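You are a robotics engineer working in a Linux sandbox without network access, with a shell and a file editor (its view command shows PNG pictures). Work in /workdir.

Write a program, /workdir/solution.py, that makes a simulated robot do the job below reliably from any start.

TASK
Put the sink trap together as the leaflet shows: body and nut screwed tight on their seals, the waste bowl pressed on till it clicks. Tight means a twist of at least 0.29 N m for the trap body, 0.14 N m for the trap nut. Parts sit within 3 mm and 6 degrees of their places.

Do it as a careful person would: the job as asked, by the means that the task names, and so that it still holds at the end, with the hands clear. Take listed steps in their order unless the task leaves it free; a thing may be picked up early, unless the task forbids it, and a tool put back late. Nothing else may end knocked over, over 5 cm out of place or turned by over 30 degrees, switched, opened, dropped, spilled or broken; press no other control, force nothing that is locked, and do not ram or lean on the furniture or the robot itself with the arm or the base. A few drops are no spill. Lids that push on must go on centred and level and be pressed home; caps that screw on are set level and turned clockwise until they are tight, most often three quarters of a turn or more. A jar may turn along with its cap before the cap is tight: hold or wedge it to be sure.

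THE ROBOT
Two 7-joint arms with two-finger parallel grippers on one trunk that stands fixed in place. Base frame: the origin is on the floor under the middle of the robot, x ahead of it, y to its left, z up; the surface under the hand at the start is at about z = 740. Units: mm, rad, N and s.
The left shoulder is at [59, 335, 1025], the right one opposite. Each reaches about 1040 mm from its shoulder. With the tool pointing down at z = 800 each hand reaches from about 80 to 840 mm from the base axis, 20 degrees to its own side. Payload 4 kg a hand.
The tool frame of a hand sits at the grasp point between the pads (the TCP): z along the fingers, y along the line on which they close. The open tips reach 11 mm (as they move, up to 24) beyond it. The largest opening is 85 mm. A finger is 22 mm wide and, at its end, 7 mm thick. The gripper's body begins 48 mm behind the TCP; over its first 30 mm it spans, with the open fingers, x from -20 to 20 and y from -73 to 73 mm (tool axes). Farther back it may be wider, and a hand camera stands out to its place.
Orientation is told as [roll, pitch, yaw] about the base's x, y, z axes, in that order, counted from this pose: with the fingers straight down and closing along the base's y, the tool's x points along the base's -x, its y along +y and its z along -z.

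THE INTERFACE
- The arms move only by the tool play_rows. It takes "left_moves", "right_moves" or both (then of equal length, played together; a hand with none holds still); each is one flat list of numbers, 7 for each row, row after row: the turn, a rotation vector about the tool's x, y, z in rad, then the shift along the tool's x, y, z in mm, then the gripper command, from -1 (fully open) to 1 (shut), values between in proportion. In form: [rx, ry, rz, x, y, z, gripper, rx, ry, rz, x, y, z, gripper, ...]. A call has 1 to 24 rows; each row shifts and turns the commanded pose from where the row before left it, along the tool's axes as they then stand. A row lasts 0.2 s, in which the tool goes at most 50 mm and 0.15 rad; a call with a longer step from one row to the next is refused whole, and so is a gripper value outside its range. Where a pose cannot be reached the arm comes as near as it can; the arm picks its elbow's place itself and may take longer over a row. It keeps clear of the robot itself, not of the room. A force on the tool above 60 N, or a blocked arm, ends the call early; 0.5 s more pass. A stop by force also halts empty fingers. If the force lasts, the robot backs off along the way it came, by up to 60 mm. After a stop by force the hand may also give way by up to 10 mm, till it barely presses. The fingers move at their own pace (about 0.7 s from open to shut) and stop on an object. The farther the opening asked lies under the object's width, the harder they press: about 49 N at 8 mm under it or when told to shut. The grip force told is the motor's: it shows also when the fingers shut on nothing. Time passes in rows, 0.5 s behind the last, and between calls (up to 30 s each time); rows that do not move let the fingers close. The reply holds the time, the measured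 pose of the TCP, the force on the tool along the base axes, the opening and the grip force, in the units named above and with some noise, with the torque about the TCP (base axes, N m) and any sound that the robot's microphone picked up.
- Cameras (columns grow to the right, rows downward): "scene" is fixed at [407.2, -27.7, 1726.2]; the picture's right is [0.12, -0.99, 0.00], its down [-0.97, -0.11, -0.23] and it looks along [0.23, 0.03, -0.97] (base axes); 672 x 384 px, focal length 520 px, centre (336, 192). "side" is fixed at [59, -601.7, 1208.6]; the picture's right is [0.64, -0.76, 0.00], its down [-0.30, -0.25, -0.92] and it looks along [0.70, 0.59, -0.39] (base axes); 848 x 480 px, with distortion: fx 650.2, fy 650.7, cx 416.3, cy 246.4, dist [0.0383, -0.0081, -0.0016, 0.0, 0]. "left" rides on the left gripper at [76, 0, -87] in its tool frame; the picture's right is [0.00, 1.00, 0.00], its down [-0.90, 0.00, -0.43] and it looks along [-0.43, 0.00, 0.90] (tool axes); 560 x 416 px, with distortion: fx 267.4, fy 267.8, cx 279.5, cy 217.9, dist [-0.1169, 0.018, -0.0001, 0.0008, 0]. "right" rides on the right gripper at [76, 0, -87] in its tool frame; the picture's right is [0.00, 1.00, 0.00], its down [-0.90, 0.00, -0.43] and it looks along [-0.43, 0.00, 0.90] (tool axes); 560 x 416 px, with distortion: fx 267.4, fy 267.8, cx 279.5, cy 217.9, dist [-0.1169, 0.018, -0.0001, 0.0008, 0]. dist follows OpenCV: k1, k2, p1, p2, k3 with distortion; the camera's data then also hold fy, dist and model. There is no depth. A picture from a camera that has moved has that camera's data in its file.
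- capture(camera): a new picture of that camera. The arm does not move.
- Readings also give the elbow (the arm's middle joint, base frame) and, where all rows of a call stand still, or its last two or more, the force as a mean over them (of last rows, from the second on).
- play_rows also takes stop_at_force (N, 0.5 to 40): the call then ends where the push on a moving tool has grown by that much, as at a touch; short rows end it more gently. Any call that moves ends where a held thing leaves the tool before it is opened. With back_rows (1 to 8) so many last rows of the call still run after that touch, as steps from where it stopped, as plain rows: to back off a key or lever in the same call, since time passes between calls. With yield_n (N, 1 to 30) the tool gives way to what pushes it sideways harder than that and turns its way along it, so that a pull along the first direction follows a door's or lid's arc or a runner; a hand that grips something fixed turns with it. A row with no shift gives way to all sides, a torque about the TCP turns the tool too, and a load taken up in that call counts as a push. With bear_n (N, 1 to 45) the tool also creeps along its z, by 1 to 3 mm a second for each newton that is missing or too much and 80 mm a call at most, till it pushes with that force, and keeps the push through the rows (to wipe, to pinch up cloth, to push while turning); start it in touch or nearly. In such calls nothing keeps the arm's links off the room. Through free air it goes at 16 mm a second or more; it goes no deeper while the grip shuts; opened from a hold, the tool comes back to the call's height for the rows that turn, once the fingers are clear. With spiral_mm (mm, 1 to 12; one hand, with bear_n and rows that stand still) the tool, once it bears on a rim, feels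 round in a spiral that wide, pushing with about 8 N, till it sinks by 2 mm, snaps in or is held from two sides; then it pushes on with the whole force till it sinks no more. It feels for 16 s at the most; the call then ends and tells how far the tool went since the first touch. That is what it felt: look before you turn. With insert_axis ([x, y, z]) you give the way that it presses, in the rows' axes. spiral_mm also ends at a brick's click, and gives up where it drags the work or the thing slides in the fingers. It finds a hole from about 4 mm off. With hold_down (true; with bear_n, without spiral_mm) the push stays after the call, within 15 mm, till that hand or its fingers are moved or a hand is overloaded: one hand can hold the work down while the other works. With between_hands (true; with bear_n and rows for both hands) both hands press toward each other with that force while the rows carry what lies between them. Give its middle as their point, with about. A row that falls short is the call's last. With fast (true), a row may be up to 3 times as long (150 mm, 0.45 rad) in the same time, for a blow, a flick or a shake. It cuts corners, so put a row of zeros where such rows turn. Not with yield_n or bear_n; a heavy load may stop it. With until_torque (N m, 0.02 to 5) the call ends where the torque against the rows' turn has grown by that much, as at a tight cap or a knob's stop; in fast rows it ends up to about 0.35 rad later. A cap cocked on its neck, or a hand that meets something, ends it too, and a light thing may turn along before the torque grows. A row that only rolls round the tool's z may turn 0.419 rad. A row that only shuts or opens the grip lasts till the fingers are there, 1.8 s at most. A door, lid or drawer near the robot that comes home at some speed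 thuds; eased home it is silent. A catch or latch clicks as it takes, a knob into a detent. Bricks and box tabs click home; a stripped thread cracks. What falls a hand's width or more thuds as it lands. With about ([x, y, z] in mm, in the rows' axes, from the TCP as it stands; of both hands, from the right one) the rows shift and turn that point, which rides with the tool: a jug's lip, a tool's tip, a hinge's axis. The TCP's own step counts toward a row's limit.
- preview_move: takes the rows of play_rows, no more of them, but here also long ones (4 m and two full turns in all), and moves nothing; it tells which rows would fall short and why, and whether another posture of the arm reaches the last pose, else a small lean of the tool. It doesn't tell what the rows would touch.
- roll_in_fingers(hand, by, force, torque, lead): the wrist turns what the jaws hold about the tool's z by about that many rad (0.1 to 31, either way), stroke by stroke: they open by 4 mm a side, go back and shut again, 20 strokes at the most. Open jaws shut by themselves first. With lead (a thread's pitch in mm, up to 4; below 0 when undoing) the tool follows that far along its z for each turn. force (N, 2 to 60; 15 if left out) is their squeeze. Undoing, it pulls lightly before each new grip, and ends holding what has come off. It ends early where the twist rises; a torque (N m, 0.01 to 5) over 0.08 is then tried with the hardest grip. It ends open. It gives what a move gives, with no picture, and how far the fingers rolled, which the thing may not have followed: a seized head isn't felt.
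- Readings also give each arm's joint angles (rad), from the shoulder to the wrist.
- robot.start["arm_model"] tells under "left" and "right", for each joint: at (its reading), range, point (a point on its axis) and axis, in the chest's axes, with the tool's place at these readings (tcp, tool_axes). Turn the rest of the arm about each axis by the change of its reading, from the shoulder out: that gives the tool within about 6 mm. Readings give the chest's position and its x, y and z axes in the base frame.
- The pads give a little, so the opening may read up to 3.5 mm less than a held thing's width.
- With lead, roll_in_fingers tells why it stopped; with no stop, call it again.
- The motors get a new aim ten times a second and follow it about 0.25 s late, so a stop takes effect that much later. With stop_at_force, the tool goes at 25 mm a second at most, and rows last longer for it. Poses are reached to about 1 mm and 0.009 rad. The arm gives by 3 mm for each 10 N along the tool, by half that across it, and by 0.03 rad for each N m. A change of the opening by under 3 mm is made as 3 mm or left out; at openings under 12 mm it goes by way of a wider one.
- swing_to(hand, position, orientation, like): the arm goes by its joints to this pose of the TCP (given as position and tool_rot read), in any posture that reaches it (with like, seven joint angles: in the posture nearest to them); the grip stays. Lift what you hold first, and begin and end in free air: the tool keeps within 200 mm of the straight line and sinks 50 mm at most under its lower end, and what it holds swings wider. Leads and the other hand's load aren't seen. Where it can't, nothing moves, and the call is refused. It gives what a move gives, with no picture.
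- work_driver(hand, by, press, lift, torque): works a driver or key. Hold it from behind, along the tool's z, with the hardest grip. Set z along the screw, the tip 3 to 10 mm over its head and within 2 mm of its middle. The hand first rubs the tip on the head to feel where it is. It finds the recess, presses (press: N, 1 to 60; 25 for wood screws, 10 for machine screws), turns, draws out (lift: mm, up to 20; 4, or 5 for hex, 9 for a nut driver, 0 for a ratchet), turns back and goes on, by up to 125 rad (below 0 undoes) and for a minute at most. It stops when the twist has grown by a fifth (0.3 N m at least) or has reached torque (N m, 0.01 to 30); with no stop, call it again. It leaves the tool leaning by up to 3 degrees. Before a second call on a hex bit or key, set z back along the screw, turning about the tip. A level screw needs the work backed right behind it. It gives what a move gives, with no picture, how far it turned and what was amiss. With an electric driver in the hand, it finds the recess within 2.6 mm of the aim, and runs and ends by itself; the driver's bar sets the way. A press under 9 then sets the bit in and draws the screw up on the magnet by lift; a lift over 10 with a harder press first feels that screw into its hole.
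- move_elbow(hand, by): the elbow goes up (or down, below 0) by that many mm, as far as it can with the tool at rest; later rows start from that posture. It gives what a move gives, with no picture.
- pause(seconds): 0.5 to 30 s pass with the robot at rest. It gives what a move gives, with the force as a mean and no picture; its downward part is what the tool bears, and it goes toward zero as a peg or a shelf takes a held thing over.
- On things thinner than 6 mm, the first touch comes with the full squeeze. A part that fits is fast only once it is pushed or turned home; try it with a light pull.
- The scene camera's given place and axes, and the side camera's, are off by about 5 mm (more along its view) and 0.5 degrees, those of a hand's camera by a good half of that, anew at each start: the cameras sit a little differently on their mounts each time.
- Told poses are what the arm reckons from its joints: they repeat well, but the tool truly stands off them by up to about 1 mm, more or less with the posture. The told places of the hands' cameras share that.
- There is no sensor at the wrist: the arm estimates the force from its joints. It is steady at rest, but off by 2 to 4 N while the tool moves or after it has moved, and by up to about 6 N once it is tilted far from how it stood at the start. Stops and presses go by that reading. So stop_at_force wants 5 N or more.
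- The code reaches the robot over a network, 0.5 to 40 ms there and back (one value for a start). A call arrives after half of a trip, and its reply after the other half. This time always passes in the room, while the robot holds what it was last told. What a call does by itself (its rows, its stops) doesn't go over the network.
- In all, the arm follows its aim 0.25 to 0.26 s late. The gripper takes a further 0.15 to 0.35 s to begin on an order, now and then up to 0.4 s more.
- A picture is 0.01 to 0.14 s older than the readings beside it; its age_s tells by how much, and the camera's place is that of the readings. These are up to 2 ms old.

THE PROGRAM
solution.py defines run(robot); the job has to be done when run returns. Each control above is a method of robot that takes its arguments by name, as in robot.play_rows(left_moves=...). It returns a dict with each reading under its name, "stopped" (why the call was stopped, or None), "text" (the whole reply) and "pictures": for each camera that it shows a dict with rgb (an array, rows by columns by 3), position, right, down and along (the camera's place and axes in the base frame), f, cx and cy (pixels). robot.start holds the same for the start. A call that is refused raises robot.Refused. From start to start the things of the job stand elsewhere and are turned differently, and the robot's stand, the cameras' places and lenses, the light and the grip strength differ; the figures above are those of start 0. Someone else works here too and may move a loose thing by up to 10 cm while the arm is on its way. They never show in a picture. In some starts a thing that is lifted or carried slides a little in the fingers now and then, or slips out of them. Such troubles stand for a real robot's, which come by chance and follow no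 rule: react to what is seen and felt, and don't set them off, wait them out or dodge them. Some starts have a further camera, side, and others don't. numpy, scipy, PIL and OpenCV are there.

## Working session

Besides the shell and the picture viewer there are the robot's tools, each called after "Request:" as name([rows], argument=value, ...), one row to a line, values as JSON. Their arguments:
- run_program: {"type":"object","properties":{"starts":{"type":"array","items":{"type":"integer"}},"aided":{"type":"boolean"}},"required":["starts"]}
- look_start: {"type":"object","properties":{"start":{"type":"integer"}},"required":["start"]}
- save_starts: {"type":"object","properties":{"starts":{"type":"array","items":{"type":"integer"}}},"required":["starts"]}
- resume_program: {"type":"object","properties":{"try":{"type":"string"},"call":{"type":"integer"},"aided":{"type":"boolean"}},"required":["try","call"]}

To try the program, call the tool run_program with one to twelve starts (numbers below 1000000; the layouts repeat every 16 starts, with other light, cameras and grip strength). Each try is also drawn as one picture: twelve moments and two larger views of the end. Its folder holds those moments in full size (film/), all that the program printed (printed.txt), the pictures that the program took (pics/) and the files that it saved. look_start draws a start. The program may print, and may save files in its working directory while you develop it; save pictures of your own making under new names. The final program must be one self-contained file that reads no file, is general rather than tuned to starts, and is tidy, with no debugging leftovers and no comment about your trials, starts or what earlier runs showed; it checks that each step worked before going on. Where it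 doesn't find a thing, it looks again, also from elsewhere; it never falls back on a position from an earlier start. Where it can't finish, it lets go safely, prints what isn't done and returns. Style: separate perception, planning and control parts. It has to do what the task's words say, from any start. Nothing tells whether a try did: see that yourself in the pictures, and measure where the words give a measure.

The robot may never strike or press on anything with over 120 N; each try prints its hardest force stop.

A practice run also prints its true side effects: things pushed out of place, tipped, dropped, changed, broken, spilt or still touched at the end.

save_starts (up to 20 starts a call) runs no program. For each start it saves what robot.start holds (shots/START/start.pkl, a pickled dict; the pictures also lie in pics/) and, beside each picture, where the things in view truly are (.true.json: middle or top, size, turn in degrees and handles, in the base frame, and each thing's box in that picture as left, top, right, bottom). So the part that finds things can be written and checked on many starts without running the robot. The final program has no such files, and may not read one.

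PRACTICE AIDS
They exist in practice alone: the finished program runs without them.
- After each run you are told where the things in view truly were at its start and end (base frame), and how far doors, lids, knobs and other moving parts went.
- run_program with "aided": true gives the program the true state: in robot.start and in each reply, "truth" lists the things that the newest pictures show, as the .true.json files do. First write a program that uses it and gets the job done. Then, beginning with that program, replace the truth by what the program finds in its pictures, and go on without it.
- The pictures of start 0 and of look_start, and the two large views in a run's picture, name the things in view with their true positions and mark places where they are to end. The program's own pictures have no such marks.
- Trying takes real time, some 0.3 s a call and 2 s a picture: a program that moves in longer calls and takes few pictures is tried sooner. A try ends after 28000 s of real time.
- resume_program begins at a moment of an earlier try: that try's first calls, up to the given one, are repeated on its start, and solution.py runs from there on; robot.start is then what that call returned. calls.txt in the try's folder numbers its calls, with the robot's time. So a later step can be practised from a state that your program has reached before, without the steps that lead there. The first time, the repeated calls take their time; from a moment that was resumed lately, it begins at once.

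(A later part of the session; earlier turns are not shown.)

```bash
cd /workdir; cat src/00_head.py src/10_geometry.py src/20_models.py
```

```text
"""Assemble the sink trap with two arms.

Sections: geometry, models of the parts and hands, perception, control, planning, the job.
Units are mm, rad, N and N m; poses are in the robot's base frame unless named otherwise.
"""
import copy
import re
from collections import namedtuple
from functools import lru_cache

import cv2
import numpy as np
from scipy.spatial.transform import Rotation


# ======================================================================================
# Geometry
# ======================================================================================

UP = np.array([0.0, 0.0, 1.0])
FINGERS_DOWN = np.diag([-1.0, 1.0, -1.0])


def unit(v):
    v = np.asarray(v, float)
    return v / np.maximum(np.linalg.norm(v, axis=-1, keepdims=True), 1e-9)


def wrap(angle, period=2 * np.pi):
    """The angle's equivalent that is nearest to zero."""
    return (angle + period / 2) % period - period / 2


def level(heading):
    """The level unit vector with this heading."""
    return np.array([np.cos(heading), np.sin(heading), 0.0])


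def heading_of(v):
    return float(np.arctan2(v[1], v[0]))


def turn(rotvec):
    return cv2.Rodrigues(np.asarray(rotvec, float))[0]


def rotvec_of(R):
    return Rotation.from_matrix(R).as_rotvec()


def turn_between(a, b):
    """The smallest turn that takes direction a to direction b."""
    axis = np.cross(a, b)
    if np.linalg.norm(axis) < 1e-9:
        axis = 1e-9 * np.cross(a, [0.6, 0.8, 0.0])
    return turn(unit(axis * 1e9) * np.arctan2(np.linalg.norm(axis), np.dot(a, b)))


class Pose:
    """A place p and an orientation R, whose columns are the frame's axes."""

    def __init__(self, p=(0, 0, 0), R=None):
        self.p = np.array(p, float)
        self.R = np.eye(3) if R is None else np.array(R, float)

    def __matmul__(self, other):
        return Pose(self.p + self.R @ other.p, self.R @ other.R)

    def inverse(self):
        return Pose(-self.R.T @ self.p, self.R.T)

    def to_world(self, points):
        return np.asarray(points, float) @ self.R.T + self.p

    def to_local(self, points):
        return (np.asarray(points, float) - self.p) @ self.R

    def shifted(self, by):
        return Pose(self.p + by, self.R)

    def raised(self, by):
        return self.shifted(by * UP)

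    def at_height(self, z):
        return self.raised(z - self.p[2])

    def advanced(self, by):
        return self.shifted(by * self.axis)

    def turned(self, rotvec, about=None):
        """Turned by a rotation vector in the outer frame's axes, about a point."""
        about = self.p if about is None else about
        R = turn(rotvec)
        return Pose(about + R @ (self.p - about), R @ self.R)

    @property
    def axis(self):
        return self.R[:, 2]

    @property
    def tilt(self):
        return float(np.arccos(np.clip(self.R[2, 2], -1, 1)))


def upright(x, y, z, yaw=0.0):
    return Pose([x, y, z], turn(yaw * UP))


def pointing_down(p, yaw=0.0):
    return Pose(p, turn(yaw * UP) @ FINGERS_DOWN)


def pointing_sideways(p, heading, dip):
    """A tool pose along a heading, dipped below level, with the hand's camera on top."""
    z = np.cos(dip) * level(heading) - np.sin(dip) * UP
    x = np.sin(dip) * level(heading) + np.cos(dip) * UP
    return Pose(p, np.column_stack([x, np.cross(z, x), z]))


# ======================================================================================
# Models of the parts and the hands
# ======================================================================================

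TABLE = 740.0
TRAY_FLOOR = TABLE + 4.0
TRAY_RAILS = TABLE + 12.0

Contour = namedtuple("Contour", "points tangents outward weights")


class Lathe:
    """A solid of revolution about z, given by its anticlockwise (radius, height) outline."""

    SPACING = 3.0
    CELL = 0.25

    def __init__(self, outline, bands=(), creases=True):
        self.outline = np.array(outline, float)
        self.radius, self.height = self.outline.max(axis=0)
        self.bands, self.creases = bands, creases
        sides = unit(np.roll(self.outline, -1, axis=0) - self.outline)
        self.normals = np.column_stack([sides[:, 1], -sides[:, 0]])
        size = np.ceil(self.outline.max(axis=0) / self.CELL).astype(int) + 3
        self.section = np.zeros(size[::-1], np.uint8)
        corners = np.round(self.outline / self.CELL + [0, 1]).astype(np.int32)
        cv2.fillPoly(self.section, [corners], 1)
        self.section = cv2.erode(self.section, np.ones((5, 5), np.uint8))

    def contains(self, points):
        rows, cols = self.section.shape
        col = np.hypot(points[..., 0], points[..., 1]) / self.CELL + 0.5
        row = points[..., 2] / self.CELL + 1.5
        return self.section[np.clip(row, 0, rows - 1).astype(int), np.minimum(col, cols - 1).astype(int)] > 0

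    def _circle(self, r, z):
        angles = np.linspace(0, 2 * np.pi, max(12, int(2 * np.pi * r / self.SPACING)), endpoint=False)
        radial = np.column_stack([np.cos(angles), np.sin(angles), 0 * angles])
        return r * radial + z * UP, radial

    def contour(self, eye):
        """Rims and wall outlines that face the eye, as a list of contours."""
        found = []
        for i, (r, z) in enumerate(self.outline):
            before, after = self.normals[i - 1], self.normals[i]
            bend = before[0] * after[1] - before[1] * after[0]
            if r > 0 and bend > 0.05:
                points, radial = self._circle(r, z)
                fronts = sum(np.sum((n[0] * radial + n[1] * UP) * (eye - points), axis=1) > 0
                             for n in (before, after))
                weights = np.choose(fronts, [0.0, 1.0, 0.4 * (self.creases and bend > 0.8)])
                corner = before + after
                found.append(Contour(points, np.cross(UP, radial), corner[0] * radial + corner[1] * UP, weights))
            found += self._wall(i, eye)
        for r, z in self.bands:
            points, radial = self._circle(r, z)
            facing = np.sum(radial * unit(eye - points), axis=1) > 0.1
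            found.append(Contour(points, np.cross(UP, radial), radial, 0.7 * facing))
        return found

    def _wall(self, i, eye):
        """The two lines along which the eye grazes side i of the outline."""
        a, b, n = self.outline[i], self.outline[(i + 1) % len(self.outline)], self.normals[i]
        if n[0] < 0.3 or a[0] == 0:
            return []
        cosine = (n[0] * a[0] + n[1] * (a[1] - eye[2])) / (n[0] * max(np.hypot(*eye[:2]), 1e-6))
        count = int(np.linalg.norm(b - a) / self.SPACING)
        if abs(cosine) > 0.95 or count == 0:
            return []
        rz = a + np.outer((np.arange(count) + 0.5) / count, b - a)
        lines = []
        for side in (-1, 1):
            radial = level(heading_of(eye) + side * np.arccos(cosine))
            along = unit((b - a)[0] * radial + (b - a)[1] * UP)
            lines.append(Contour(np.outer(rz[:, 0], radial) + np.outer(rz[:, 1], UP), np.tile(along, (count, 1)),
                                 np.tile(n[0] * radial + n[1] * UP, (count, 1)), np.ones(count)))
        return lines

    def skin(self, spacing):
        """Points spread over the surface."""
        points = []
        for a, b in zip(self.outline, np.roll(self.outline, -1, axis=0)):
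            count = max(1, int(np.linalg.norm(b - a) / spacing))
            for share in (np.arange(count) + 0.5) / count:
                r, z = a + share * (b - a)
                if r > 0:
                    points.append(self._circle(r, z)[0][::int(spacing / self.SPACING)])
        return np.concatenate(points)


class Part:
    """A part of the trap. Its frame has the origin in the middle of its foot and z up its axis."""

    def __init__(self, name, tone, main, extras=()):
        self.name, self.tone = name, tone
        self.pieces = [(main, Pose()), *extras]
        self.has_spout = any(pose.tilt > 1 for _, pose in self.pieces)
        self.radius = main.radius
        self.height = max(pose.p[2] + lathe.height for lathe, pose in self.pieces if pose.tilt < 1)
        self.skin = np.concatenate([pose.to_world(lathe.skin(6.0)) for lathe, pose in self.pieces])
        self.middle = self.height / 2 * UP
        self.reach = np.linalg.norm(self.skin - self.middle, axis=1).max() + 3

    def contains(self, points):
        return np.any([lathe.contains(pose.to_local(points)) for lathe, pose in self.pieces], axis=0)

    def contour(self, eye):
        """The edges that face an eye, both in the part's frame."""
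        found = [Contour(pose.to_world(c.points), c.tangents @ pose.R.T, c.outward @ pose.R.T, c.weights)
                 for lathe, pose in self.pieces for c in lathe.contour(pose.to_local(eye))]
        whole = Contour(*map(np.concatenate, zip(*found)))
        return select(whole, whole.weights > 0)


def select(record, keep):
    return type(record)(*(field[keep] for field in record))


CUP = Part("trap cup", "white", Lathe(
    [(0, 0), (28.6, 0), (29.4, 3), (29.4, 31), (28.9, 36.2), (24.4, 36.2), (24.1, 53.7), (20.8, 54), (20.8, 3),
     (0, 3)]))
CUP_SEAL = Part("cup seal", "red", Lathe([(25.3, 0.4), (28.9, 0.3), (29, 4.7), (25.1, 4.4)], creases=False))
BODY = Part("trap body", "white", Lathe(
    [(25, 0), (29.1, 0), (29.3, 15), (26, 15), (26.2, 56.2), (20, 56.2), (19.6, 73.6), (16.6, 73.5), (16.5, 15),
     (25, 15)]),
    extras=[(Lathe([(13, 0), (16, 0), (16, 34), (13, 34)]), Pose([22, 0, 38], turn([0, np.pi / 2, 0])))])
PIPE = Part("dip pipe", "grey", Lathe([(13, 0), (16, 0), (16, 99.6), (12.9, 99.8)], bands=[(16, 85), (16, 91)]))
PIPE_SEAL = Part("pipe seal", "blue", Lathe([(16.4, 0.5), (19.7, 0.3), (19.8, 5.6), (16.3, 5.4)], creases=False))
NUT = Part("trap nut", "white", Lathe([(21, 0), (25.1, 0), (25.1, 21.1), (16.4, 21.8), (16.6, 19.1), (21, 19.1)]))
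BOWL = Part("waste bowl", "black", Lathe(
    [(16.4, 0), (19.4, 0), (19.5, 20), (26, 24.7), (26, 37.2), (28.7, 37.2), (28.8, 41.8), (23, 41.5), (23, 26),
     (13, 19), (13, 16), (16.4, 16)]))
STRAINER = Part("waste strainer", "steel", Lathe(
    [(0, 0), (21, 0), (22, 14.8), (29.4, 14.8), (29.4, 16.3), (21.2, 17), (20, 3), (0, 3)]))
STOPPER = Part("waste stopper", "steel", Lathe(
    [(0, 0), (18.8, 0), (18.4, 9.8), (6.5, 12), (6.8, 29.8), (5.3, 31.8), (0, 31.8)]))
PARTS = [CUP, CUP_SEAL, BODY, PIPE, PIPE_SEAL, NUT, BOWL, STRAINER, STOPPER]
SEALS = (CUP_SEAL, PIPE_SEAL)

# Height of each part's foot above the table in the finished trap.
SEAT = {CUP: 0.0, CUP_SEAL: 36.2, BODY: 41.0, PIPE: 71.0, PIPE_SEAL: 115.0, NUT: 103.2, BOWL: 155.0,
        STRAINER: 183.0, STOPPER: 186.0}


@lru_cache(maxsize=None)
def assembly(parts):
    """The first parts of the trap, put together, as one part."""
    pieces = [(lathe, pose.raised(SEAT[part])) for part in parts for lathe, pose in part.pieces]
    return Part("trap", "any", pieces[0][0], pieces[1:])


class Placed(namedtuple("Placed", "part pose")):
    """A part at a pose."""

    @property
    def middle(self):
        return self.pose.to_world(self.part.middle)

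    @property
    def skin(self):
        return self.pose.to_world(self.part.skin)

    def hides(self, points, eye):
        """Which of the points the part hides from the eye."""
        points, eye = self.pose.to_local(points), self.pose.to_local(eye)
        rays = unit(eye - points)
        nearest = np.sum((self.part.middle - points) * rays, axis=1)
        miss = np.linalg.norm(points + nearest[:, None] * rays - self.part.middle, axis=1)
        near = (miss < self.part.reach) & (nearest > -self.part.reach)
        steps = np.maximum(nearest[near, None] + np.arange(-self.part.reach, self.part.reach, 1.5), 0.0)
        hidden = np.zeros(len(points), bool)
        hidden[near] = self.part.contains(points[near, None] + steps[..., None] * rays[near, None]).any(axis=1)
        return hidden

    def clearance(self, points):
        """The distance from the cylinders round the part's pieces to the nearest of the points."""
        nearest = 1e9
        for lathe, pose in self.part.pieces:
            local = (self.pose @ pose).to_local(points)
            across = np.maximum(np.hypot(local[:, 0], local[:, 1]) - lathe.radius, 0)
            along = np.maximum(np.abs(local[:, 2] - lathe.height / 2) - lathe.height / 2, 0)
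            nearest = np.hypot(across, along).min(initial=nearest)
        return float(nearest)

    def seen_from(self, frame):
        return Placed(self.part, frame.inverse() @ self.pose)

    def carried_by(self, frame):
        return Placed(self.part, frame @ self.pose)


def fingertip_reach(gap):
    """How far the fingertips stand beyond the grasp point at this opening."""
    return np.sqrt(57.5 ** 2 - (37 - (85 - gap) / 2) ** 2) - 33.0


class Gripper(namedtuple("Gripper", "pose gap")):
    """A hand at a pose, as boxes in its tool frame."""

    def boxes(self, with_camera=True):
        inner, tip = self.gap / 2, fingertip_reach(self.gap)
        finger = [((-11, inner, tip - 38), (11, inner + 7.5, tip)),
                  ((-14, inner, tip - 62), (14, inner + 16, tip - 22)),
                  ((-18, inner, tip - 66), (18, inner + 32, tip - 38)),
                  ((-18, min(inner, 22) - 8, -92), (18, 75, min(tip - 52, -38)))]
        boxes = finger + [((x0, -y1, z0), (x1, -y0, z1)) for (x0, y0, z0), (x1, y1, z1) in finger]
        boxes += [((-22, -40, -105), (22, 40, -52)), ((-58, -40, -330), (40, 40, -82))]
        if with_camera:
            boxes += [((35, -20, -125), (100, 20, -75))]
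        return np.array(boxes, float)

    @property
    def skin(self):
        shares = np.array(np.meshgrid(*[np.linspace(0, 1, 4)] * 3)).reshape(3, -1).T
        return self.pose.to_world(np.concatenate([low + shares * (high - low) for low, high in self.boxes()]))

    def hides(self, points, eye, margin=1.0):
        points, eye = self.pose.to_local(points), self.pose.to_local(eye)
        boxes = self.boxes(with_camera=np.linalg.norm(eye - [76, 0, -87]) > 20)
        rays = (eye - points)[:, None] + 1e-9
        a = (boxes[:, 0] - margin - points[:, None]) / rays
        b = (boxes[:, 1] + margin - points[:, None]) / rays
        enter, leave = np.minimum(a, b).max(axis=2), np.maximum(a, b).min(axis=2)
        return ((enter < leave) & (leave > 0) & (enter < 1)).any(axis=1)

    def clearance(self, points):
        """The distance from the hand to the nearest of the points."""
        points, boxes = self.pose.to_local(points)[:, None], self.boxes()
        outside = np.maximum(np.maximum(boxes[:, 0] - points, points - boxes[:, 1]), 0)
        return float(np.sqrt(np.sum(outside ** 2, axis=2).min(initial=1e9)))
```

```bash
cd /workdir; cat src/30_vision.py src/35_find.py
```

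```text
# ======================================================================================
# Perception: fitting the models to pictures
# ======================================================================================

WOOD = np.array([0.66, 0.52, 0.355])

Edges = namedtuple("Edges", "local normals weights")


def ramp(value, zero, one):
    return np.clip((value - zero) / (one - zero), 0, 1)


class View:
    """A picture, its camera (whose place may be off by about slack), and the hands in it."""

    def __init__(self, picture, hands=(), slack=2.0):
        self.camera = Pose(picture["position"], np.column_stack([picture[k] for k in ("right", "down", "along")]))
        self.focal = np.array([picture["f"], picture.get("fy", picture["f"])], float)
        self.centre = np.array([picture["cx"], picture["cy"]], float)
        self.distortion = picture.get("dist", [0.0] * 5)
        self.hands, self.slack = list(hands), slack
        self.rgb = cv2.GaussianBlur(np.asarray(picture["rgb"], np.float32), (0, 0), 0.7)
        self.fields = {}

    def remounted(self, error):
        """The same view with the camera shifted and turned in its own axes."""
        view = copy.copy(self)
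        view.camera = self.camera @ Pose(error[:3], turn(error[3:]))
        return view

    def project(self, points):
        local = self.camera.to_local(points)
        depth = np.maximum(local[..., 2], 1e-3)
        x, y = np.clip(local[..., 0] / depth, -2, 2), np.clip(local[..., 1] / depth, -2, 2)
        k1, k2, p1, p2, k3 = self.distortion
        r2 = x * x + y * y
        radial = 1 + r2 * (k1 + r2 * (k2 + r2 * k3))
        bent = np.stack([x * radial + 2 * p1 * x * y + p2 * (r2 + 2 * x * x),
                         y * radial + p1 * (r2 + 2 * y * y) + 2 * p2 * x * y], axis=-1)
        return self.centre + self.focal * bent

    def shows(self, points, others=()):
        """Which points lie in the picture and are hidden by neither a hand nor the other things."""
        uv = self.project(points)
        seen = np.all((uv > 4) & (uv < np.array(self.rgb.shape[1::-1]) - 5), axis=1)
        for thing in [*self.hands, *others]:
            if seen.any():
                seen[seen] = ~thing.hides(points[seen], self.camera.p)
        return seen

    def edges(self, placed, others=()):
        """The visible edge points of a placed part, with their outward normals in the picture."""
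        contour = placed.part.contour(placed.pose.to_local(self.camera.p))
        contour = select(contour, self.shows(placed.pose.to_world(contour.points), [placed, *others]))
        uv, along, out = (self.project(placed.pose.to_world(contour.points + step))
                          for step in (0, contour.tangents, contour.outward))
        along, out = along - uv, out - uv
        normals = unit(along[:, ::-1] * [1, -1])
        normals *= np.where(np.sum(normals * out, axis=1) < 0, -1, 1)[:, None]
        lengths = np.linalg.norm(along, axis=1)
        return Edges(contour.points, normals, contour.weights * lengths / lengths.max(initial=1e-9))

    def channels(self, tone):
        """The picture in which parts of this tone have their clearest edges."""
        if tone not in ("red", "blue"):
            return self.rgb
        if tone not in self.fields:
            r, g, b = cv2.split(self.rgb)
            excess = r - 2 * g + b if tone == "red" else b - r
            self.fields[tone] = np.maximum(excess, 0)[..., None]
        return self.fields[tone]

    def likeness(self, tone):
        """How well each pixel matches a tone, with the table's wood as the reference for the light."""
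        if "balanced" not in self.fields:
            pixels = self.rgb[::4, ::4].reshape(-1, 3)
            r, g, b = pixels.T
            wood = (r > 1.08 * g) & (r < 1.8 * g) & (g > 1.12 * b)
            light = np.median(pixels[wood], axis=0) / WOOD if wood.mean() > 0.05 else 2 * pixels.mean(axis=0)
            self.fields["balanced"] = self.rgb / light.astype(np.float32)
        if ("likeness", tone) not in self.fields:
            r, g, b = cv2.split(self.fields["balanced"] + 0.02)
            red, blue, bright = np.log(r / g), np.log(b / g), (r + g + b) / 3
            neutral = ramp(blue - red, -0.5, -0.35) * ramp(blue - red, 0.6, 0.4)
            self.fields["likeness", tone] = {
                "red": ramp(red + 0.5 * blue, 0.25, 0.5),
                "blue": ramp(blue - red, 0.3, 0.6),
                "black": ramp(bright, 0.3, 0.2),
                "white": neutral * ramp(bright, 0.33, 0.55),
                "grey": neutral * ramp(bright, 0.12, 0.25) * ramp(bright, 1.0, 0.7),
                "steel": neutral * ramp(bright, 0.12, 0.25),
                "any": ramp(blue - red, -0.55, -0.4)}[tone].astype(np.float32)
        return self.fields["likeness", tone]

    def contrast_floor(self):
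        """The slope per pixel that counts as a half-certain edge, by the local brightness."""
        if "floor" not in self.fields:
            self.fields["floor"] = 1.5 + 0.03 * cv2.blur(self.rgb.mean(axis=2), (5, 5))
        return self.fields["floor"]

    def orientation_field(self, tone, blur):
        """Edge certainty times the doubled edge direction, smoothed by this many pixels."""
        key = (tone if tone in ("red", "blue") else None, blur)
        if key not in self.fields:
            image = self.channels(tone)
            gx, gy = (cv2.Sobel(image, cv2.CV_32F, *d, scale=0.125).reshape(image.shape) for d in ((1, 0), (0, 1)))
            field = np.dstack([np.mean(gx * gx - gy * gy, axis=2), np.mean(2 * gx * gy, axis=2)])
            power = np.linalg.norm(field, axis=2) + (1.5 * self.contrast_floor()) ** 2
            self.fields[key] = cv2.GaussianBlur(field / power[..., None], (0, 0), blur)
        return self.fields[key]

    def find_edges(self, tone, uv, normals, reach):
        """For each point, the offset along its normal to the best edge, and that edge's certainty."""
        steps = np.arange(-reach - 1.0, reach + 1.01, 0.5)
        tangents = normals[:, ::-1] * [1, -1]
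        line = uv[:, None] + steps[:, None] * normals[:, None]
        profile = sum(sample(self.channels(tone), line + side * tangents[:, None]) for side in (-1, 0, 1)) / 3
        slope = profile[:, :-2] - profile[:, 2:]
        if tone in ("red", "blue"):
            slope = np.maximum(slope, 0)
        strength = np.sqrt(np.mean(slope ** 2, axis=2))
        left, mid, right = strength[:, :-2], strength[:, 1:-1], strength[:, 2:]
        offsets = steps[2:-2] + 0.25 * np.clip((right - left) / np.maximum(2 * mid - left - right, 1e-6), -1, 1)
        certainty = mid ** 2 / (mid ** 2 + sample(self.contrast_floor(), uv[:, None])[..., 0] ** 2)
        certainty *= (mid >= left) & (mid > right)
        best = np.argmax(certainty * mid ** 0.3 * np.exp(-0.5 * (offsets / reach) ** 2), axis=1)
        rows = np.arange(len(uv))
        return offsets[rows, best], certainty[rows, best]


def sample(image, uv):
    """Bilinear samples of an image at a two-dimensional array of pixel places."""
    values = cv2.remap(image, np.ascontiguousarray(uv, np.float32), None, cv2.INTER_LINEAR)
    return values.reshape(*uv.shape[:2], -1)


def refine(scene, sigma, reaches):
    """Adjust parameters until the models' edges lie on the pictures' edges.

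    scene(x) lists (view, placed part, other things) for the parameters x, which are held to zero
    with the spreads in sigma. Each round looks for edges within the next of the reaches, in pixels.
    """
    sigma = np.array(sigma, float)
    x = np.zeros(len(sigma))
    for reach in reaches:
        items = scene(x)
        edges = [view.edges(placed, others) for view, placed, others in items]

        def across(items):
            return np.concatenate([np.sum(view.project(placed.pose.to_world(e.local)) * e.normals, axis=1)
                                   for (view, placed, _), e in zip(items, edges)])

        hits = [view.find_edges(placed.part.tone, view.project(placed.pose.to_world(e.local)), e.normals, reach)
                for (view, placed, _), e in zip(items, edges) if len(e.local)]
        if not hits:
            break
        offsets, certainty = map(np.concatenate, zip(*hits))
        trust = certainty * np.concatenate([e.weights for e in edges])
        here = across(items)
        jacobian = np.column_stack([(across(scene(x + step)) - here) / step.sum() for step in np.diag(sigma * 1e-3)])
        step = np.zeros(len(x))
        for _ in range(6):
            weights = trust / (1 + ((offsets - jacobian @ step) / (0.3 * reach)) ** 2) ** 2
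            information = jacobian.T @ (weights[:, None] * jacobian) + np.diag(sigma ** -2.0)
            step = np.linalg.solve(information, jacobian.T @ (weights * offsets) - x / sigma ** 2)
        x += step
    return x


def support(views, placed, others=()):
    """The share of a part's visible edges that the pictures confirm."""
    confirmed = total = 0.0
    for view in views:
        edges = view.edges(placed, others)
        if len(edges.local):
            uv = view.project(placed.pose.to_world(edges.local))
            offsets, certainty = view.find_edges(placed.part.tone, uv, edges.normals, 2)
            confirmed += np.sum(edges.weights * certainty * np.exp(-(offsets / 1.2) ** 2))
            total += np.sum(edges.weights)
    return confirmed / (total + 6.0)


def tone_match(views, placed, others=()):
    """How well the visible surface of a placed part matches the part's tone."""
    skin, values = placed.skin, [0.0]
    for view in views:
        points = skin[view.shows(skin, [placed, *others])]
        if len(points):
            values.extend(sample(view.likeness(placed.part.tone), view.project(points)[None]).ravel())
    return float(np.mean(values))


def scan(views, placed, shifts, others=(), blur=1.2, stride=1):
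    """How well the pictures' edges run along the part's, for each of many shifts of the part."""
    score, total = np.zeros(len(shifts)), 10.0 / stride
    for view in views:
        edges = select(view.edges(placed, others), slice(None, None, stride))
        if len(edges.local):
            uv = view.project(placed.pose.to_world(edges.local) + shifts[:, None])
            nx, ny = edges.normals.T
            wanted = np.column_stack([nx * nx - ny * ny, 2 * nx * ny]) * edges.weights[:, None]
            score += np.einsum("spk,pk->s", sample(view.orientation_field(placed.part.tone, blur), uv), wanted)
            total += edges.weights.sum()
    return score / total


def grid(*spans, step):
    """Shifts on a grid, each span being a vector that reaches from the middle to one end."""
    shifts = np.zeros((1, 3))
    for span in np.array(spans, float):
        count = int(round(np.linalg.norm(span) / step))
        line = np.outer(np.arange(-count, count + 1) / max(count, 1), span)
        shifts = (shifts[:, None] + line).reshape(-1, 3)
    return shifts


# ======================================================================================
# Perception: finding and measuring parts
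# ======================================================================================

Sighting = namedtuple("Sighting", "placed score")
NO_SHIFT = np.zeros((1, 3))


def spun(placed, angle):
    return Placed(placed.part, placed.pose.turned(angle * placed.pose.axis))


def nudged(placed, x, frame):
    """The part shifted by x[:3] and tipped by x[3:5] in a frame, and spun by x[5] about its axis."""
    pose = spun(placed, x[5]).pose.turned(frame.R @ [x[3], x[4], 0.0], frame.p)
    return Placed(placed.part, pose.shifted(frame.R @ x[:3]))


def spin_freedom(part):
    return 0.2 if part.has_spout else 1e-4


def rate(views, placed, others):
    """A sighting of a placed part, scored by its edges and its tone."""
    edges = support(views, placed, others)
    return Sighting(placed, edges * ramp(tone_match(views, placed, others), 0.15, 0.55))


def fit(views, things, sigma, others=(), reaches=(4, 3, 2, 2)):
    """Sightings of the parts that things(x) places, with x and the cameras' places fitted."""
    count = len(sigma)

    def cameras(x):
        return [view.remounted([*shift, 0, 0, 0]) for view, shift in zip(views, x[count:].reshape(-1, 3))]

    def with_others(x):
        placed = things(x[:count])
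        return [(one, [*others, *(rest for rest in placed if rest is not one)]) for one in placed]

    sigma = [*sigma, *np.repeat([view.slack for view in views], 3)]
    x = refine(lambda x: [(view, *thing) for view in cameras(x) for thing in with_others(x)], sigma, reaches)
    return [rate(cameras(x), *thing) for thing in with_others(x)]


def best_of(views, guesses, shifts, others=(), penalty=0.0):
    """The best fitting of several guesses at each of many shifts; later guesses pay a penalty each."""
    best, best_score = None, -np.inf
    for rank, guess in enumerate(guesses):
        scores = scan(views, guess, shifts, others) - penalty * rank
        if scores.max() > best_score:
            best, best_score = Placed(guess.part, guess.pose.shifted(shifts[np.argmax(scores)])), scores.max()
    return best


def with_spout_found(views, placed, others=()):
    if not placed.part.has_spout:
        return placed
    spout = Placed(Part("spout", "any", *spout_pieces(placed.part)), placed.pose)
    angles = np.linspace(-np.pi, np.pi, 60, endpoint=False)
    scores = [scan(views, spun(spout, angle), NO_SHIFT, others)[0] for angle in angles]
    return spun(placed, angles[np.argmax(scores)])


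def spout_pieces(part):
    """The piece that carries the spout and the spout, which is all that shows how the part is turned."""
    index = next(i for i, (_, pose) in enumerate(part.pieces) if pose.tilt > 1)
    return part.pieces[0][0], part.pieces[max(index - 1, 1):index + 1]


def measure(views, guess, others=(), lift=3.0):
    """Fit a resting part: free on its support and within about lift of its height."""
    frame = Pose(guess.pose.p)
    sigma = [4, 4, lift, 1e-4, 1e-4, spin_freedom(guess.part)]
    return fit(views, lambda x: [nudged(guess, x, frame)], sigma, others)[0]


def find_near(views, guess, others=(), reach=15.0, lift=3.0, turned=True):
    """A sighting of a resting part within reach of a guess; unless turned, it points about as guessed."""
    rough = best_of(views, [guess], grid([reach, 0, 0], [0, reach, 0], step=1.5), others)
    return measure(views, with_spout_found(views, rough, others) if turned else rough, others, lift)


def overlaps(part, middles, others):
    """Which of these middles would put the part inside one of the other placed parts."""
    inside = np.zeros(len(middles), bool)
    for other in others:
        inside |= np.linalg.norm((middles - other.middle)[:, :2], axis=1) < 0.8 * other.part.radius + 0.5 * part.radius
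    return inside


def search(views, model, bounds, others=(), keep=5, cell=20.0):
    """Sightings, best first, of a part that rests like the model within bounds (x0, x1, y0, y1)."""
    shifts = grid([cell, 0, 0], [0, cell, 0], step=2.0)
    probes = model.skin[::max(1, len(model.skin) // 40)] - model.pose.p * [1, 1, 0]
    peaks = []
    for x in np.arange(bounds[0] + cell, bounds[1] + cell, 2 * cell):
        for y in np.arange(bounds[2] + cell, bounds[3] + cell, 2 * cell):
            placed = Placed(model.part, Pose([x, y, model.pose.p[2]], model.pose.R))
            seeing = [view for view in views if view.shows(probes + [x, y, 0]).mean() > 0.6]
            seeing = sorted(seeing, key=lambda view: np.linalg.norm(view.camera.p - placed.middle))[:2]
            if not seeing:
                continue
            tones = np.mean([sample(view.likeness(model.part.tone),
                                    view.project(probes + [x, y, 0] + shifts[:, None])).mean(axis=(1, 2))
                             for view in seeing], axis=0)
            likely = (tones > 0.3) & ~overlaps(model.part, placed.middle + shifts, others)
            if likely.any():
                scores = scan(seeing, placed, shifts[likely], blur=1.5, stride=2) * ramp(tones[likely], 0.1, 0.6)
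                best = np.argmax(scores)
                peaks.append((scores[best], Placed(model.part, placed.pose.shifted(shifts[likely][best])), seeing))
    sightings = []
    for _, placed, seeing in sorted(peaks, key=lambda peak: -peak[0]):
        if len(sightings) < keep and all(np.linalg.norm(placed.middle - s.placed.middle) > 12 for s in sightings):
            sightings.append(measure(seeing, with_spout_found(seeing, placed, others), others))
    return sorted(sightings, key=lambda s: -s.score)


def rough_in_hand(views, held, tool, others=()):
    """Where a held part roughly is, given that it may have slid or swung between the pads."""
    pads = tool.advanced(10.0)
    guesses = [nudged(held, [0, 0, 0, 0, swing, 0], pads) for swing in (0, 0.08, -0.08, 0.18, -0.18, 0.3, -0.3)]
    shifts = grid(6 * tool.R[:, 0], 8 * tool.axis, step=1.0) + 5 * tool.axis
    return best_of(views, guesses, shifts, others, penalty=0.008)


def in_hand_freedom(part):
    return [2.0, 0.6, 2.0, 0.03 if part in SEALS else 0.008, 0.04, spin_freedom(part)]


def find_in_hand(views, held, tool, others=()):
    """A sighting of a held part."""
    rough, pads = rough_in_hand(views, held, tool, others), tool.advanced(10.0)
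    return fit(views, lambda x: [nudged(rough, x, pads)], in_hand_freedom(held.part), others)[0]


def find_trap_and_load(views, trap, held, tool):
    """Sightings of the trap and of the part held over it, from one fit so that they agree."""
    held, pads = rough_in_hand(views, held, tool, [trap]), tool.advanced(10.0)
    trap = best_of(views, [trap], grid([8, 0, 0], [0, 8, 0], step=1.0), [held])
    sigma = [3, 3, 0.4, 1e-4, 1e-4, spin_freedom(trap.part)] + in_hand_freedom(held.part)
    return fit(views, lambda x: [nudged(trap, x[:6], Pose(trap.pose.p)), nudged(held, x[6:], pads)], sigma)


def find_trap_and_rider(views, trap, part, askew=False):
    """Sightings of the trap and of a part that sits on it: on its axis, or else askew."""
    trap = best_of(views, [trap], grid([8, 0, 0], [0, 8, 0], step=1.0))
    seated = Placed(part, trap.pose.raised(SEAT[part]))
    guesses, shifts = [seated], np.outer(np.arange(-1.0, trap.part.height - SEAT[part] + 6), UP)
    if askew or part in SEALS:
        guesses += [Placed(part, seated.pose.turned(tilt * level(heading), seated.middle))
                    for tilt in (0.1, 0.2, 0.34) for heading in np.arange(8) * np.pi / 4]
    if askew:
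        shifts = (shifts[::2, None] + grid([8, 0, 0], [0, 8, 0], step=2.0)).reshape(-1, 3)
    rider = best_of(views, guesses, shifts, [trap], penalty=0.001)
    rider = with_spout_found(views, rider, [trap])
    play, lean = (1.5, 0.08) if askew or part in SEALS else (0.5, 0.02)
    sigma = [3, 3, 0.4, 1e-4, 1e-4, spin_freedom(trap.part), play, play, 3, lean, lean, spin_freedom(part)]

    def things(x):
        return [nudged(trap, x[:6], Pose(trap.pose.p)), nudged(rider, x[6:] + [*x[:3], 0, 0, 0], Pose(rider.middle))]

    return fit(views, things, sigma)


def calibrate(views, cup):
    """How a hand's camera sits on its mount, from its views of the standing cup from several sides."""
    def scene(x):
        return [(view.remounted(x[:6]), Placed(CUP, cup.pose.shifted([x[6], x[7], 0] + shift)), ())
                for view, shift in zip(views, x[8:].reshape(-1, 3))]

    x = refine(scene, [2.0] * 3 + [0.004] * 3 + [3.0] * 2 + [0.2] * 3 * len(views), (12, 9, 6, 4, 3, 2, 2))
    return x[:6], min(support([view], placed) for view, placed, _ in scene(x))
```

```bash
cd /workdir; cat src/40_control.py src/50_plan.py
```

```text
# ======================================================================================
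# Control
# ======================================================================================

OPEN = 85.0
SHUT = 0.0
MAX_ROWS = 24
ROW_TURN = 0.14


class Trouble(Exception):
    """A step went otherwise than planned; it has to be taken up again from what is then seen."""


class Lost(Trouble):
    """The part that a hand was holding is no longer in its fingers."""


class Rig:
    """The robot's interface, with its latest readings and the sounds that it has heard."""

    def __init__(self, robot):
        self.robot, self.readings, self.sounds = robot, robot.start, []
        self.left, self.right = Arm(self, "left"), Arm(self, "right")
        self.arms = (self.left, self.right)

    def call(self, control, **arguments):
        try:
            reply = getattr(self.robot, control)(**arguments)
        except self.robot.Refused as refusal:
            raise Trouble(f"{control} was refused: {refusal}") from None
        if "left_position" in reply:
            self.readings = reply
        self.sounds += re.findall(r"heard: (.*)", reply.get("text", ""))
        return reply

    def other(self, arm):
        return self.right if arm is self.left else self.left


class Arm:
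    """One arm, its gripper and its camera."""

    def __init__(self, rig, side):
        self.rig, self.side = rig, side
        self.sign = 1.0 if side == "left" else -1.0
        self.aim = self.pose
        self.opening = min(self.gap, OPEN) if self.reading("grip_force") < 5 else SHUT
        self.mounting = None
        self.load = self.grasp = None

    def reading(self, name):
        return np.array(self.rig.readings[f"{self.side}_{name}"], float)

    @property
    def pose(self):
        R = Rotation.from_euler("xyz", self.reading("tool_rot")).as_matrix()
        return Pose(self.reading("position"), R @ FINGERS_DOWN)

    @property
    def gap(self):
        return float(self.reading("finger_gap"))

    @property
    def gripper(self):
        return Gripper(self.pose, min(self.gap, OPEN))

    @property
    def held(self):
        return self.load.carried_by(self.pose)

    @property
    def points_down(self):
        return self.pose.axis[2] < -0.6

    def yaw_of(self, pose):
        """A downward pose's yaw, counted within the range that this wrist can roll through."""
        middle = 2.35 * self.sign
        return middle + wrap(heading_of(pose.R[:, 1]) - np.pi / 2 - middle)

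    def look(self, slack=0.1):
        picture = self.rig.call("capture", camera=self.side)["pictures"][self.side]
        hands = [arm.gripper for arm in self.rig.arms]
        if self.mounting is None:
            return View(picture, hands)
        return View(picture, hands, slack).remounted(self.mounting)

    def play(self, steps, **options):
        """Play steps, each a pose in the frame of the one before. Returns why it stopped, if it did."""
        command = 1 - 2 * self.opening / OPEN
        rows = [round(float(v), 6) for step in steps for v in (*rotvec_of(step.R), *step.p, command)]
        reply = self.rig.call("play_rows", **{f"{self.side}_moves": rows}, **options)
        for row in np.reshape(rows, (-1, 7)):
            self.aim = self.aim @ Pose(row[3:6], turn(row[:3]))
        self._trim_aim(fully=bool(reply["stopped"]) or "bear_n" in options)
        if "left the tool" in (reply["stopped"] or "") and self.load:
            raise Lost(f"the {self.load.part.name} slipped out of the fingers")
        if "out of reach" in reply["text"]:
            self.aim = self.pose
            raise Trouble(f"the {self.side} hand does not reach where it should")
        return reply["stopped"]

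    def _trim_aim(self, fully):
        """Draw the reckoned aim toward the measured pose, which takes out steady errors."""
        error = self.aim.inverse() @ self.pose
        share = 1.0 if fully else 0.4 if np.linalg.norm(error.p) < 2 else 0.9
        self.aim = self.aim @ Pose(share * error.p, turn(share * rotvec_of(error.R)))

    def line(self, start, goal, speed, eased=True):
        """Steps along a straight line, at up to speed mm a row."""
        downward = max(start.axis[2], goal.axis[2]) < -0.6
        yaw = self.yaw_of(goal) - self.yaw_of(start) if downward else 0.0
        rest = rotvec_of(start.R.T @ turn(-yaw * UP) @ goal.R)
        length = np.linalg.norm(goal.p - start.p)
        count = max(length / speed, (abs(yaw) + np.linalg.norm(rest)) / ROW_TURN)
        count = max(1, int(np.ceil(max(np.pi / 2 * count, np.sqrt(length / speed) * 3) if eased else count)))
        shares = np.linspace(0, 1, count + 1)
        if eased:
            shares = (1 - np.cos(np.pi * shares)) / 2
        poses = [Pose(start.p + s * (goal.p - start.p), turn(s * yaw * UP) @ start.R @ turn(s * rest)) for s in shares]
        return [a.inverse() @ b for a, b in zip(poses, poses[1:])]

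    def move(self, *goals, speed=45.0):
        """Go through free air by way of these poses."""
        steps = [step for a, b in zip((self.aim, *goals), goals) for step in self.line(a, b, speed)]
        for batch in np.array_split(np.arange(len(steps)), np.ceil(len(steps) / MAX_ROWS)):
            stopped = self.play([steps[i] for i in batch])
            if stopped:
                raise Trouble(f"the {self.side} arm was stopped: {stopped}")

    def settle(self, goal, tolerance=0.4, speed=20.0):
        """Go to a pose and correct what is left across the tool's axis."""
        for attempt in range(7):
            self.move(goal.advanced(-0.9 * (attempt % 2)), speed=speed)
            if np.linalg.norm(goal.to_local(self.pose.p)[:2]) < tolerance:
                break

    def feel(self, goal, force=7.0, speed=5.0):
        """Go slowly toward a pose. Returns whether something was touched on the way."""
        speed = max(speed, np.linalg.norm(goal.p - self.aim.p) / (MAX_ROWS - 0.1))
        return bool(self.play(self.line(self.aim, goal, speed, eased=False), stop_at_force=force))

    def bear(self, force, rows=8, roll=0.0, **options):
        """Push along the tool with this force, rolling clockwise meanwhile. Returns the push reached."""
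        self.play([Pose(R=turn(roll / rows * UP))] * rows, bear_n=force, **options)
        return float(-self.reading("wrist_force") @ self.pose.axis)

    def back_off(self, distance):
        """Draw straight back along the tool, which also ends a push."""
        goal = self.aim.advanced(-distance)
        for _ in range(3):
            self.play(self.line(self.aim, goal, speed=20.0))
            self.aim = self.pose
            if np.linalg.norm(goal.p - self.aim.p) < 2.5:
                return
        raise Trouble(f"the {self.side} hand does not come free")

    def roll(self, angle, per_row=0.35, **options):
        """Roll clockwise about the tool's axis."""
        count = max(1, int(np.ceil(abs(angle) / per_row)))
        return self.play([Pose(R=turn(angle / count * UP))] * count, **options)

    def roll_to(self, yaw, per_row=0.35):
        if abs(self.yaw_of(self.aim) - yaw) > 0.02:
            self.roll(self.yaw_of(self.aim) - yaw, per_row)

    def grip(self, opening):
        """Drive the jaws to an opening and return the opening reached."""
        self.opening = float(np.clip(opening, SHUT, OPEN))
        self.play([Pose()])
        return self.gap

    def screw(self, by, lead, torque):
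        """Turn what lies between the jaws, stroke by stroke. Returns whether the twist rose."""
        reply = self.rig.call("roll_in_fingers", hand=self.side, by=by, force=20, lead=lead, torque=torque)
        self.aim, self.opening = self.pose, min(self.gap, OPEN)
        return bool(reply["stopped"])

    def twist(self):
        """The torque on the hand about the upright, at rest."""
        return float(self.reading("wrist_torque")[2])

    def swing(self, goal, posture):
        """Go by the joints to a pose, in the posture nearest to the given one."""
        orientation = Rotation.from_matrix(goal.R @ FINGERS_DOWN).as_euler("xyz")
        self.rig.call("swing_to", hand=self.side, position=goal.p.tolist(), orientation=orientation.tolist(),
                      like=list(posture))
        self.aim = self.pose
        if np.linalg.norm(self.aim.p - goal.p) > 15:
            raise Trouble(f"the {self.side} arm did not get to its place")


# ======================================================================================
# Planning: grasps and routes
# ======================================================================================

WORK_SPOT = np.array([420.0, 0.0, TABLE])
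PARKING_SPOT = np.array([385.0, 140.0, TABLE])
HOVER_HEIGHT = TABLE + 150.0
CARRY_HEIGHT = TRAY_RAILS + 10.0
STROKE = 4.2


class Grip(namedtuple("Grip", "part width opening tips offset", defaults=[0.0])):
    """A way to take a standing part from above.

    The jaws come down at the opening and shut to the width. The fingertips then stand at the height
    tips over the part's foot. A seal is taken by its wall, at an offset from its axis.
    """

    @property
    def rise(self):
        """How far over its grasp the hand has to be for the fingertips to clear the part."""
        return max(self.part.height - self.tips + 9, 24)


GRIPS = {grip.part: grip for grip in (
    Grip(CUP, 58.3, 84, 20.0), Grip(CUP_SEAL, 5.8, 18, 1.0, offset=26.0), Grip(BODY, 40.0, 58, 58.5),
    Grip(PIPE, 32.0, 50, 68.0), Grip(PIPE_SEAL, 7.2, 18, 1.2, offset=16.1), Grip(NUT, 50.0, 68, 6.0),
    Grip(BOWL, 57.6, 76, 25.0), Grip(STRAINER, 58.9, 77, 9.0), Grip(STOPPER, 14.0, 32, 16.0))}


def yaw_along(arm, heading):
    """The handiest yaw at which the jaws close along a heading."""
    return arm.sign * ((arm.sign * (heading - np.pi / 2) + 0.5) % np.pi - 0.5)


def yaw_for_tilt(arm, placed):
    """The yaw at which a leaning part is taken: a seal by its high side, others across their lean."""
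    if placed.pose.tilt < 0.05:
        return 0.0
    lean = heading_of(placed.pose.axis)
    if placed.part in SEALS:
        return float(np.clip(arm.yaw_of(pointing_down(UP, lean + np.pi / 2)), *sorted(arm.sign * np.array([-0.6, 5.3]))))
    return yaw_along(arm, lean + np.pi / 2)


def standing(placed):
    """A part as it would stand on the table under where it is."""
    return Placed(placed.part, upright(*placed.middle[:2], TABLE, heading_of(placed.pose.R[:, 0])))


def squared(load, grip):
    """A part, given in the tool's frame, as the pads centre and straighten it when they shut."""
    pads = load.pose.to_world((grip.tips + 5) * UP)
    straight = turn_between(load.pose.axis, unit(load.pose.axis * [1, 0, 1]))
    return Placed(load.part, load.pose.turned(rotvec_of(straight), pads).shifted([0, -grip.offset - pads[1], 0]))


def clearance(bodies, obstacles):
    """The least distance from hands and parts to a list of other hands and parts."""
    centre = np.mean([body.pose.p for body in bodies], axis=0)
    points = np.concatenate([np.zeros((0, 3))] + [thing.skin for thing in obstacles])
    points = points[np.linalg.norm((points - centre)[:, :2], axis=1) < 150]
    return min(body.clearance(points) for body in bodies)


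def grasp_pose(placed, yaw):
    """The tool pose that takes a standing part."""
    grip = GRIPS[placed.part]
    side = placed.pose.to_local(placed.pose.p + level(yaw + np.pi / 2))
    pads = placed.pose.to_world((grip.tips + 5) * UP + grip.offset * unit(side * [1, 1, 0]))
    return pointing_down(pads + (fingertip_reach(grip.width) - 5) * UP, yaw)


def lifted_clear(pose, gap, obstacles, margin):
    """A hand's pose, raised as far as it takes to keep a margin from the obstacles."""
    while clearance([Gripper(pose, gap)], obstacles) < margin and pose.p[2] < TABLE + 300:
        pose = pose.raised(10.0)
    return pose


def plan_grasp(placed, yaws, obstacles):
    """The grasp with the least yaw among those that leave room round the hand."""
    def merit(yaw):
        grasp = grasp_pose(placed, yaw)
        room = min(clearance([Gripper(grasp.raised(z), GRIPS[placed.part].opening)], obstacles) for z in (0, 30))
        return min(room, 12.0) - 1.5 * abs(yaw)

    return grasp_pose(placed, max(yaws, key=merit))


def plan_route(arm, goal, lowest, obstacles, margin=10.0):
    """Poses that lead to a goal, no higher than the things on the way make necessary.

    The way is a staircase over the straight line, starting at the height lowest; it ends with
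    a step down where the goal lies lower.
    """
    start = arm.aim
    yaws = arm.yaw_of(start), arm.yaw_of(goal)
    count = 2 + int(np.linalg.norm((goal.p - start.p)[:2]) / 15)

    def room(pose):
        return clearance([Gripper(pose, arm.gap)] + ([arm.load.carried_by(pose)] if arm.load else []), obstacles)

    def on_line(share, z):
        blend = rotvec_of(turn((yaws[0] - yaws[1]) * UP) @ goal.R @ start.R.T)
        R = turn(share * (yaws[1] - yaws[0]) * UP) @ turn(share * blend) @ start.R
        return Pose(start.p + share * (goal.p - start.p), R).at_height(z)

    height, margin = max(lowest, start.p[2]), min(margin, room(goal) - 1)
    height += next((rise for rise in range(0, 90, 5) if room(on_line(0, height + rise)) >= margin), 0)
    margin = min(margin, room(on_line(0, height)))
    shares, corners = np.linspace(0, 1, count), [on_line(0, height)]
    for before, share in zip(shares, shares[1:]):
        if room(on_line(share, height)) >= margin:
            continue
        if goal.p[2] > height and np.linalg.norm((on_line(share, 0).p - goal.p)[:2]) < 130:
            needed = goal.p[2]
        else:
            needed = height
        rest = shares[(shares >= share) & (shares <= share + 6 / count)]
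        while min(room(on_line(s, needed)) for s in rest) < margin and needed < TABLE + 330:
            needed += 15.0
        corners += [on_line(before, height), on_line(before, needed)]
        height = needed
    corners += [on_line(1, height), goal]
    previous = [start, *corners]
    return [b for a, b in zip(previous, corners) if np.linalg.norm(a.p - b.p) > 1.0] or [goal]


def tool_for(load, foot, tool):
    """The tool pose, near a given one, that brings a held part's foot to a point with the part upright."""
    R = turn_between(tool.R @ load.pose.axis, UP) @ tool.R
    return Pose(foot - R @ load.pose.p, R)


def watch_pose(arm, trap):
    """Where a hand stands to see the trap from its own side."""
    height = max(90.0, trap.part.height - 50)
    return pointing_sideways(trap.pose.p + [0, 115 * arm.sign, height], -arm.sign * np.pi / 2, 0.15)


def cup_vice_pose(arm, trap):
    return pointing_sideways(trap.pose.p + 24.5 * UP, -arm.sign * np.pi / 2, np.radians(27)).advanced(-5)


def barrel_vice_pose(arm, trap):
    return pointing_sideways(trap.pose.p + 77 * UP, -arm.sign * np.pi / 2, 0.05).advanced(-8)
```

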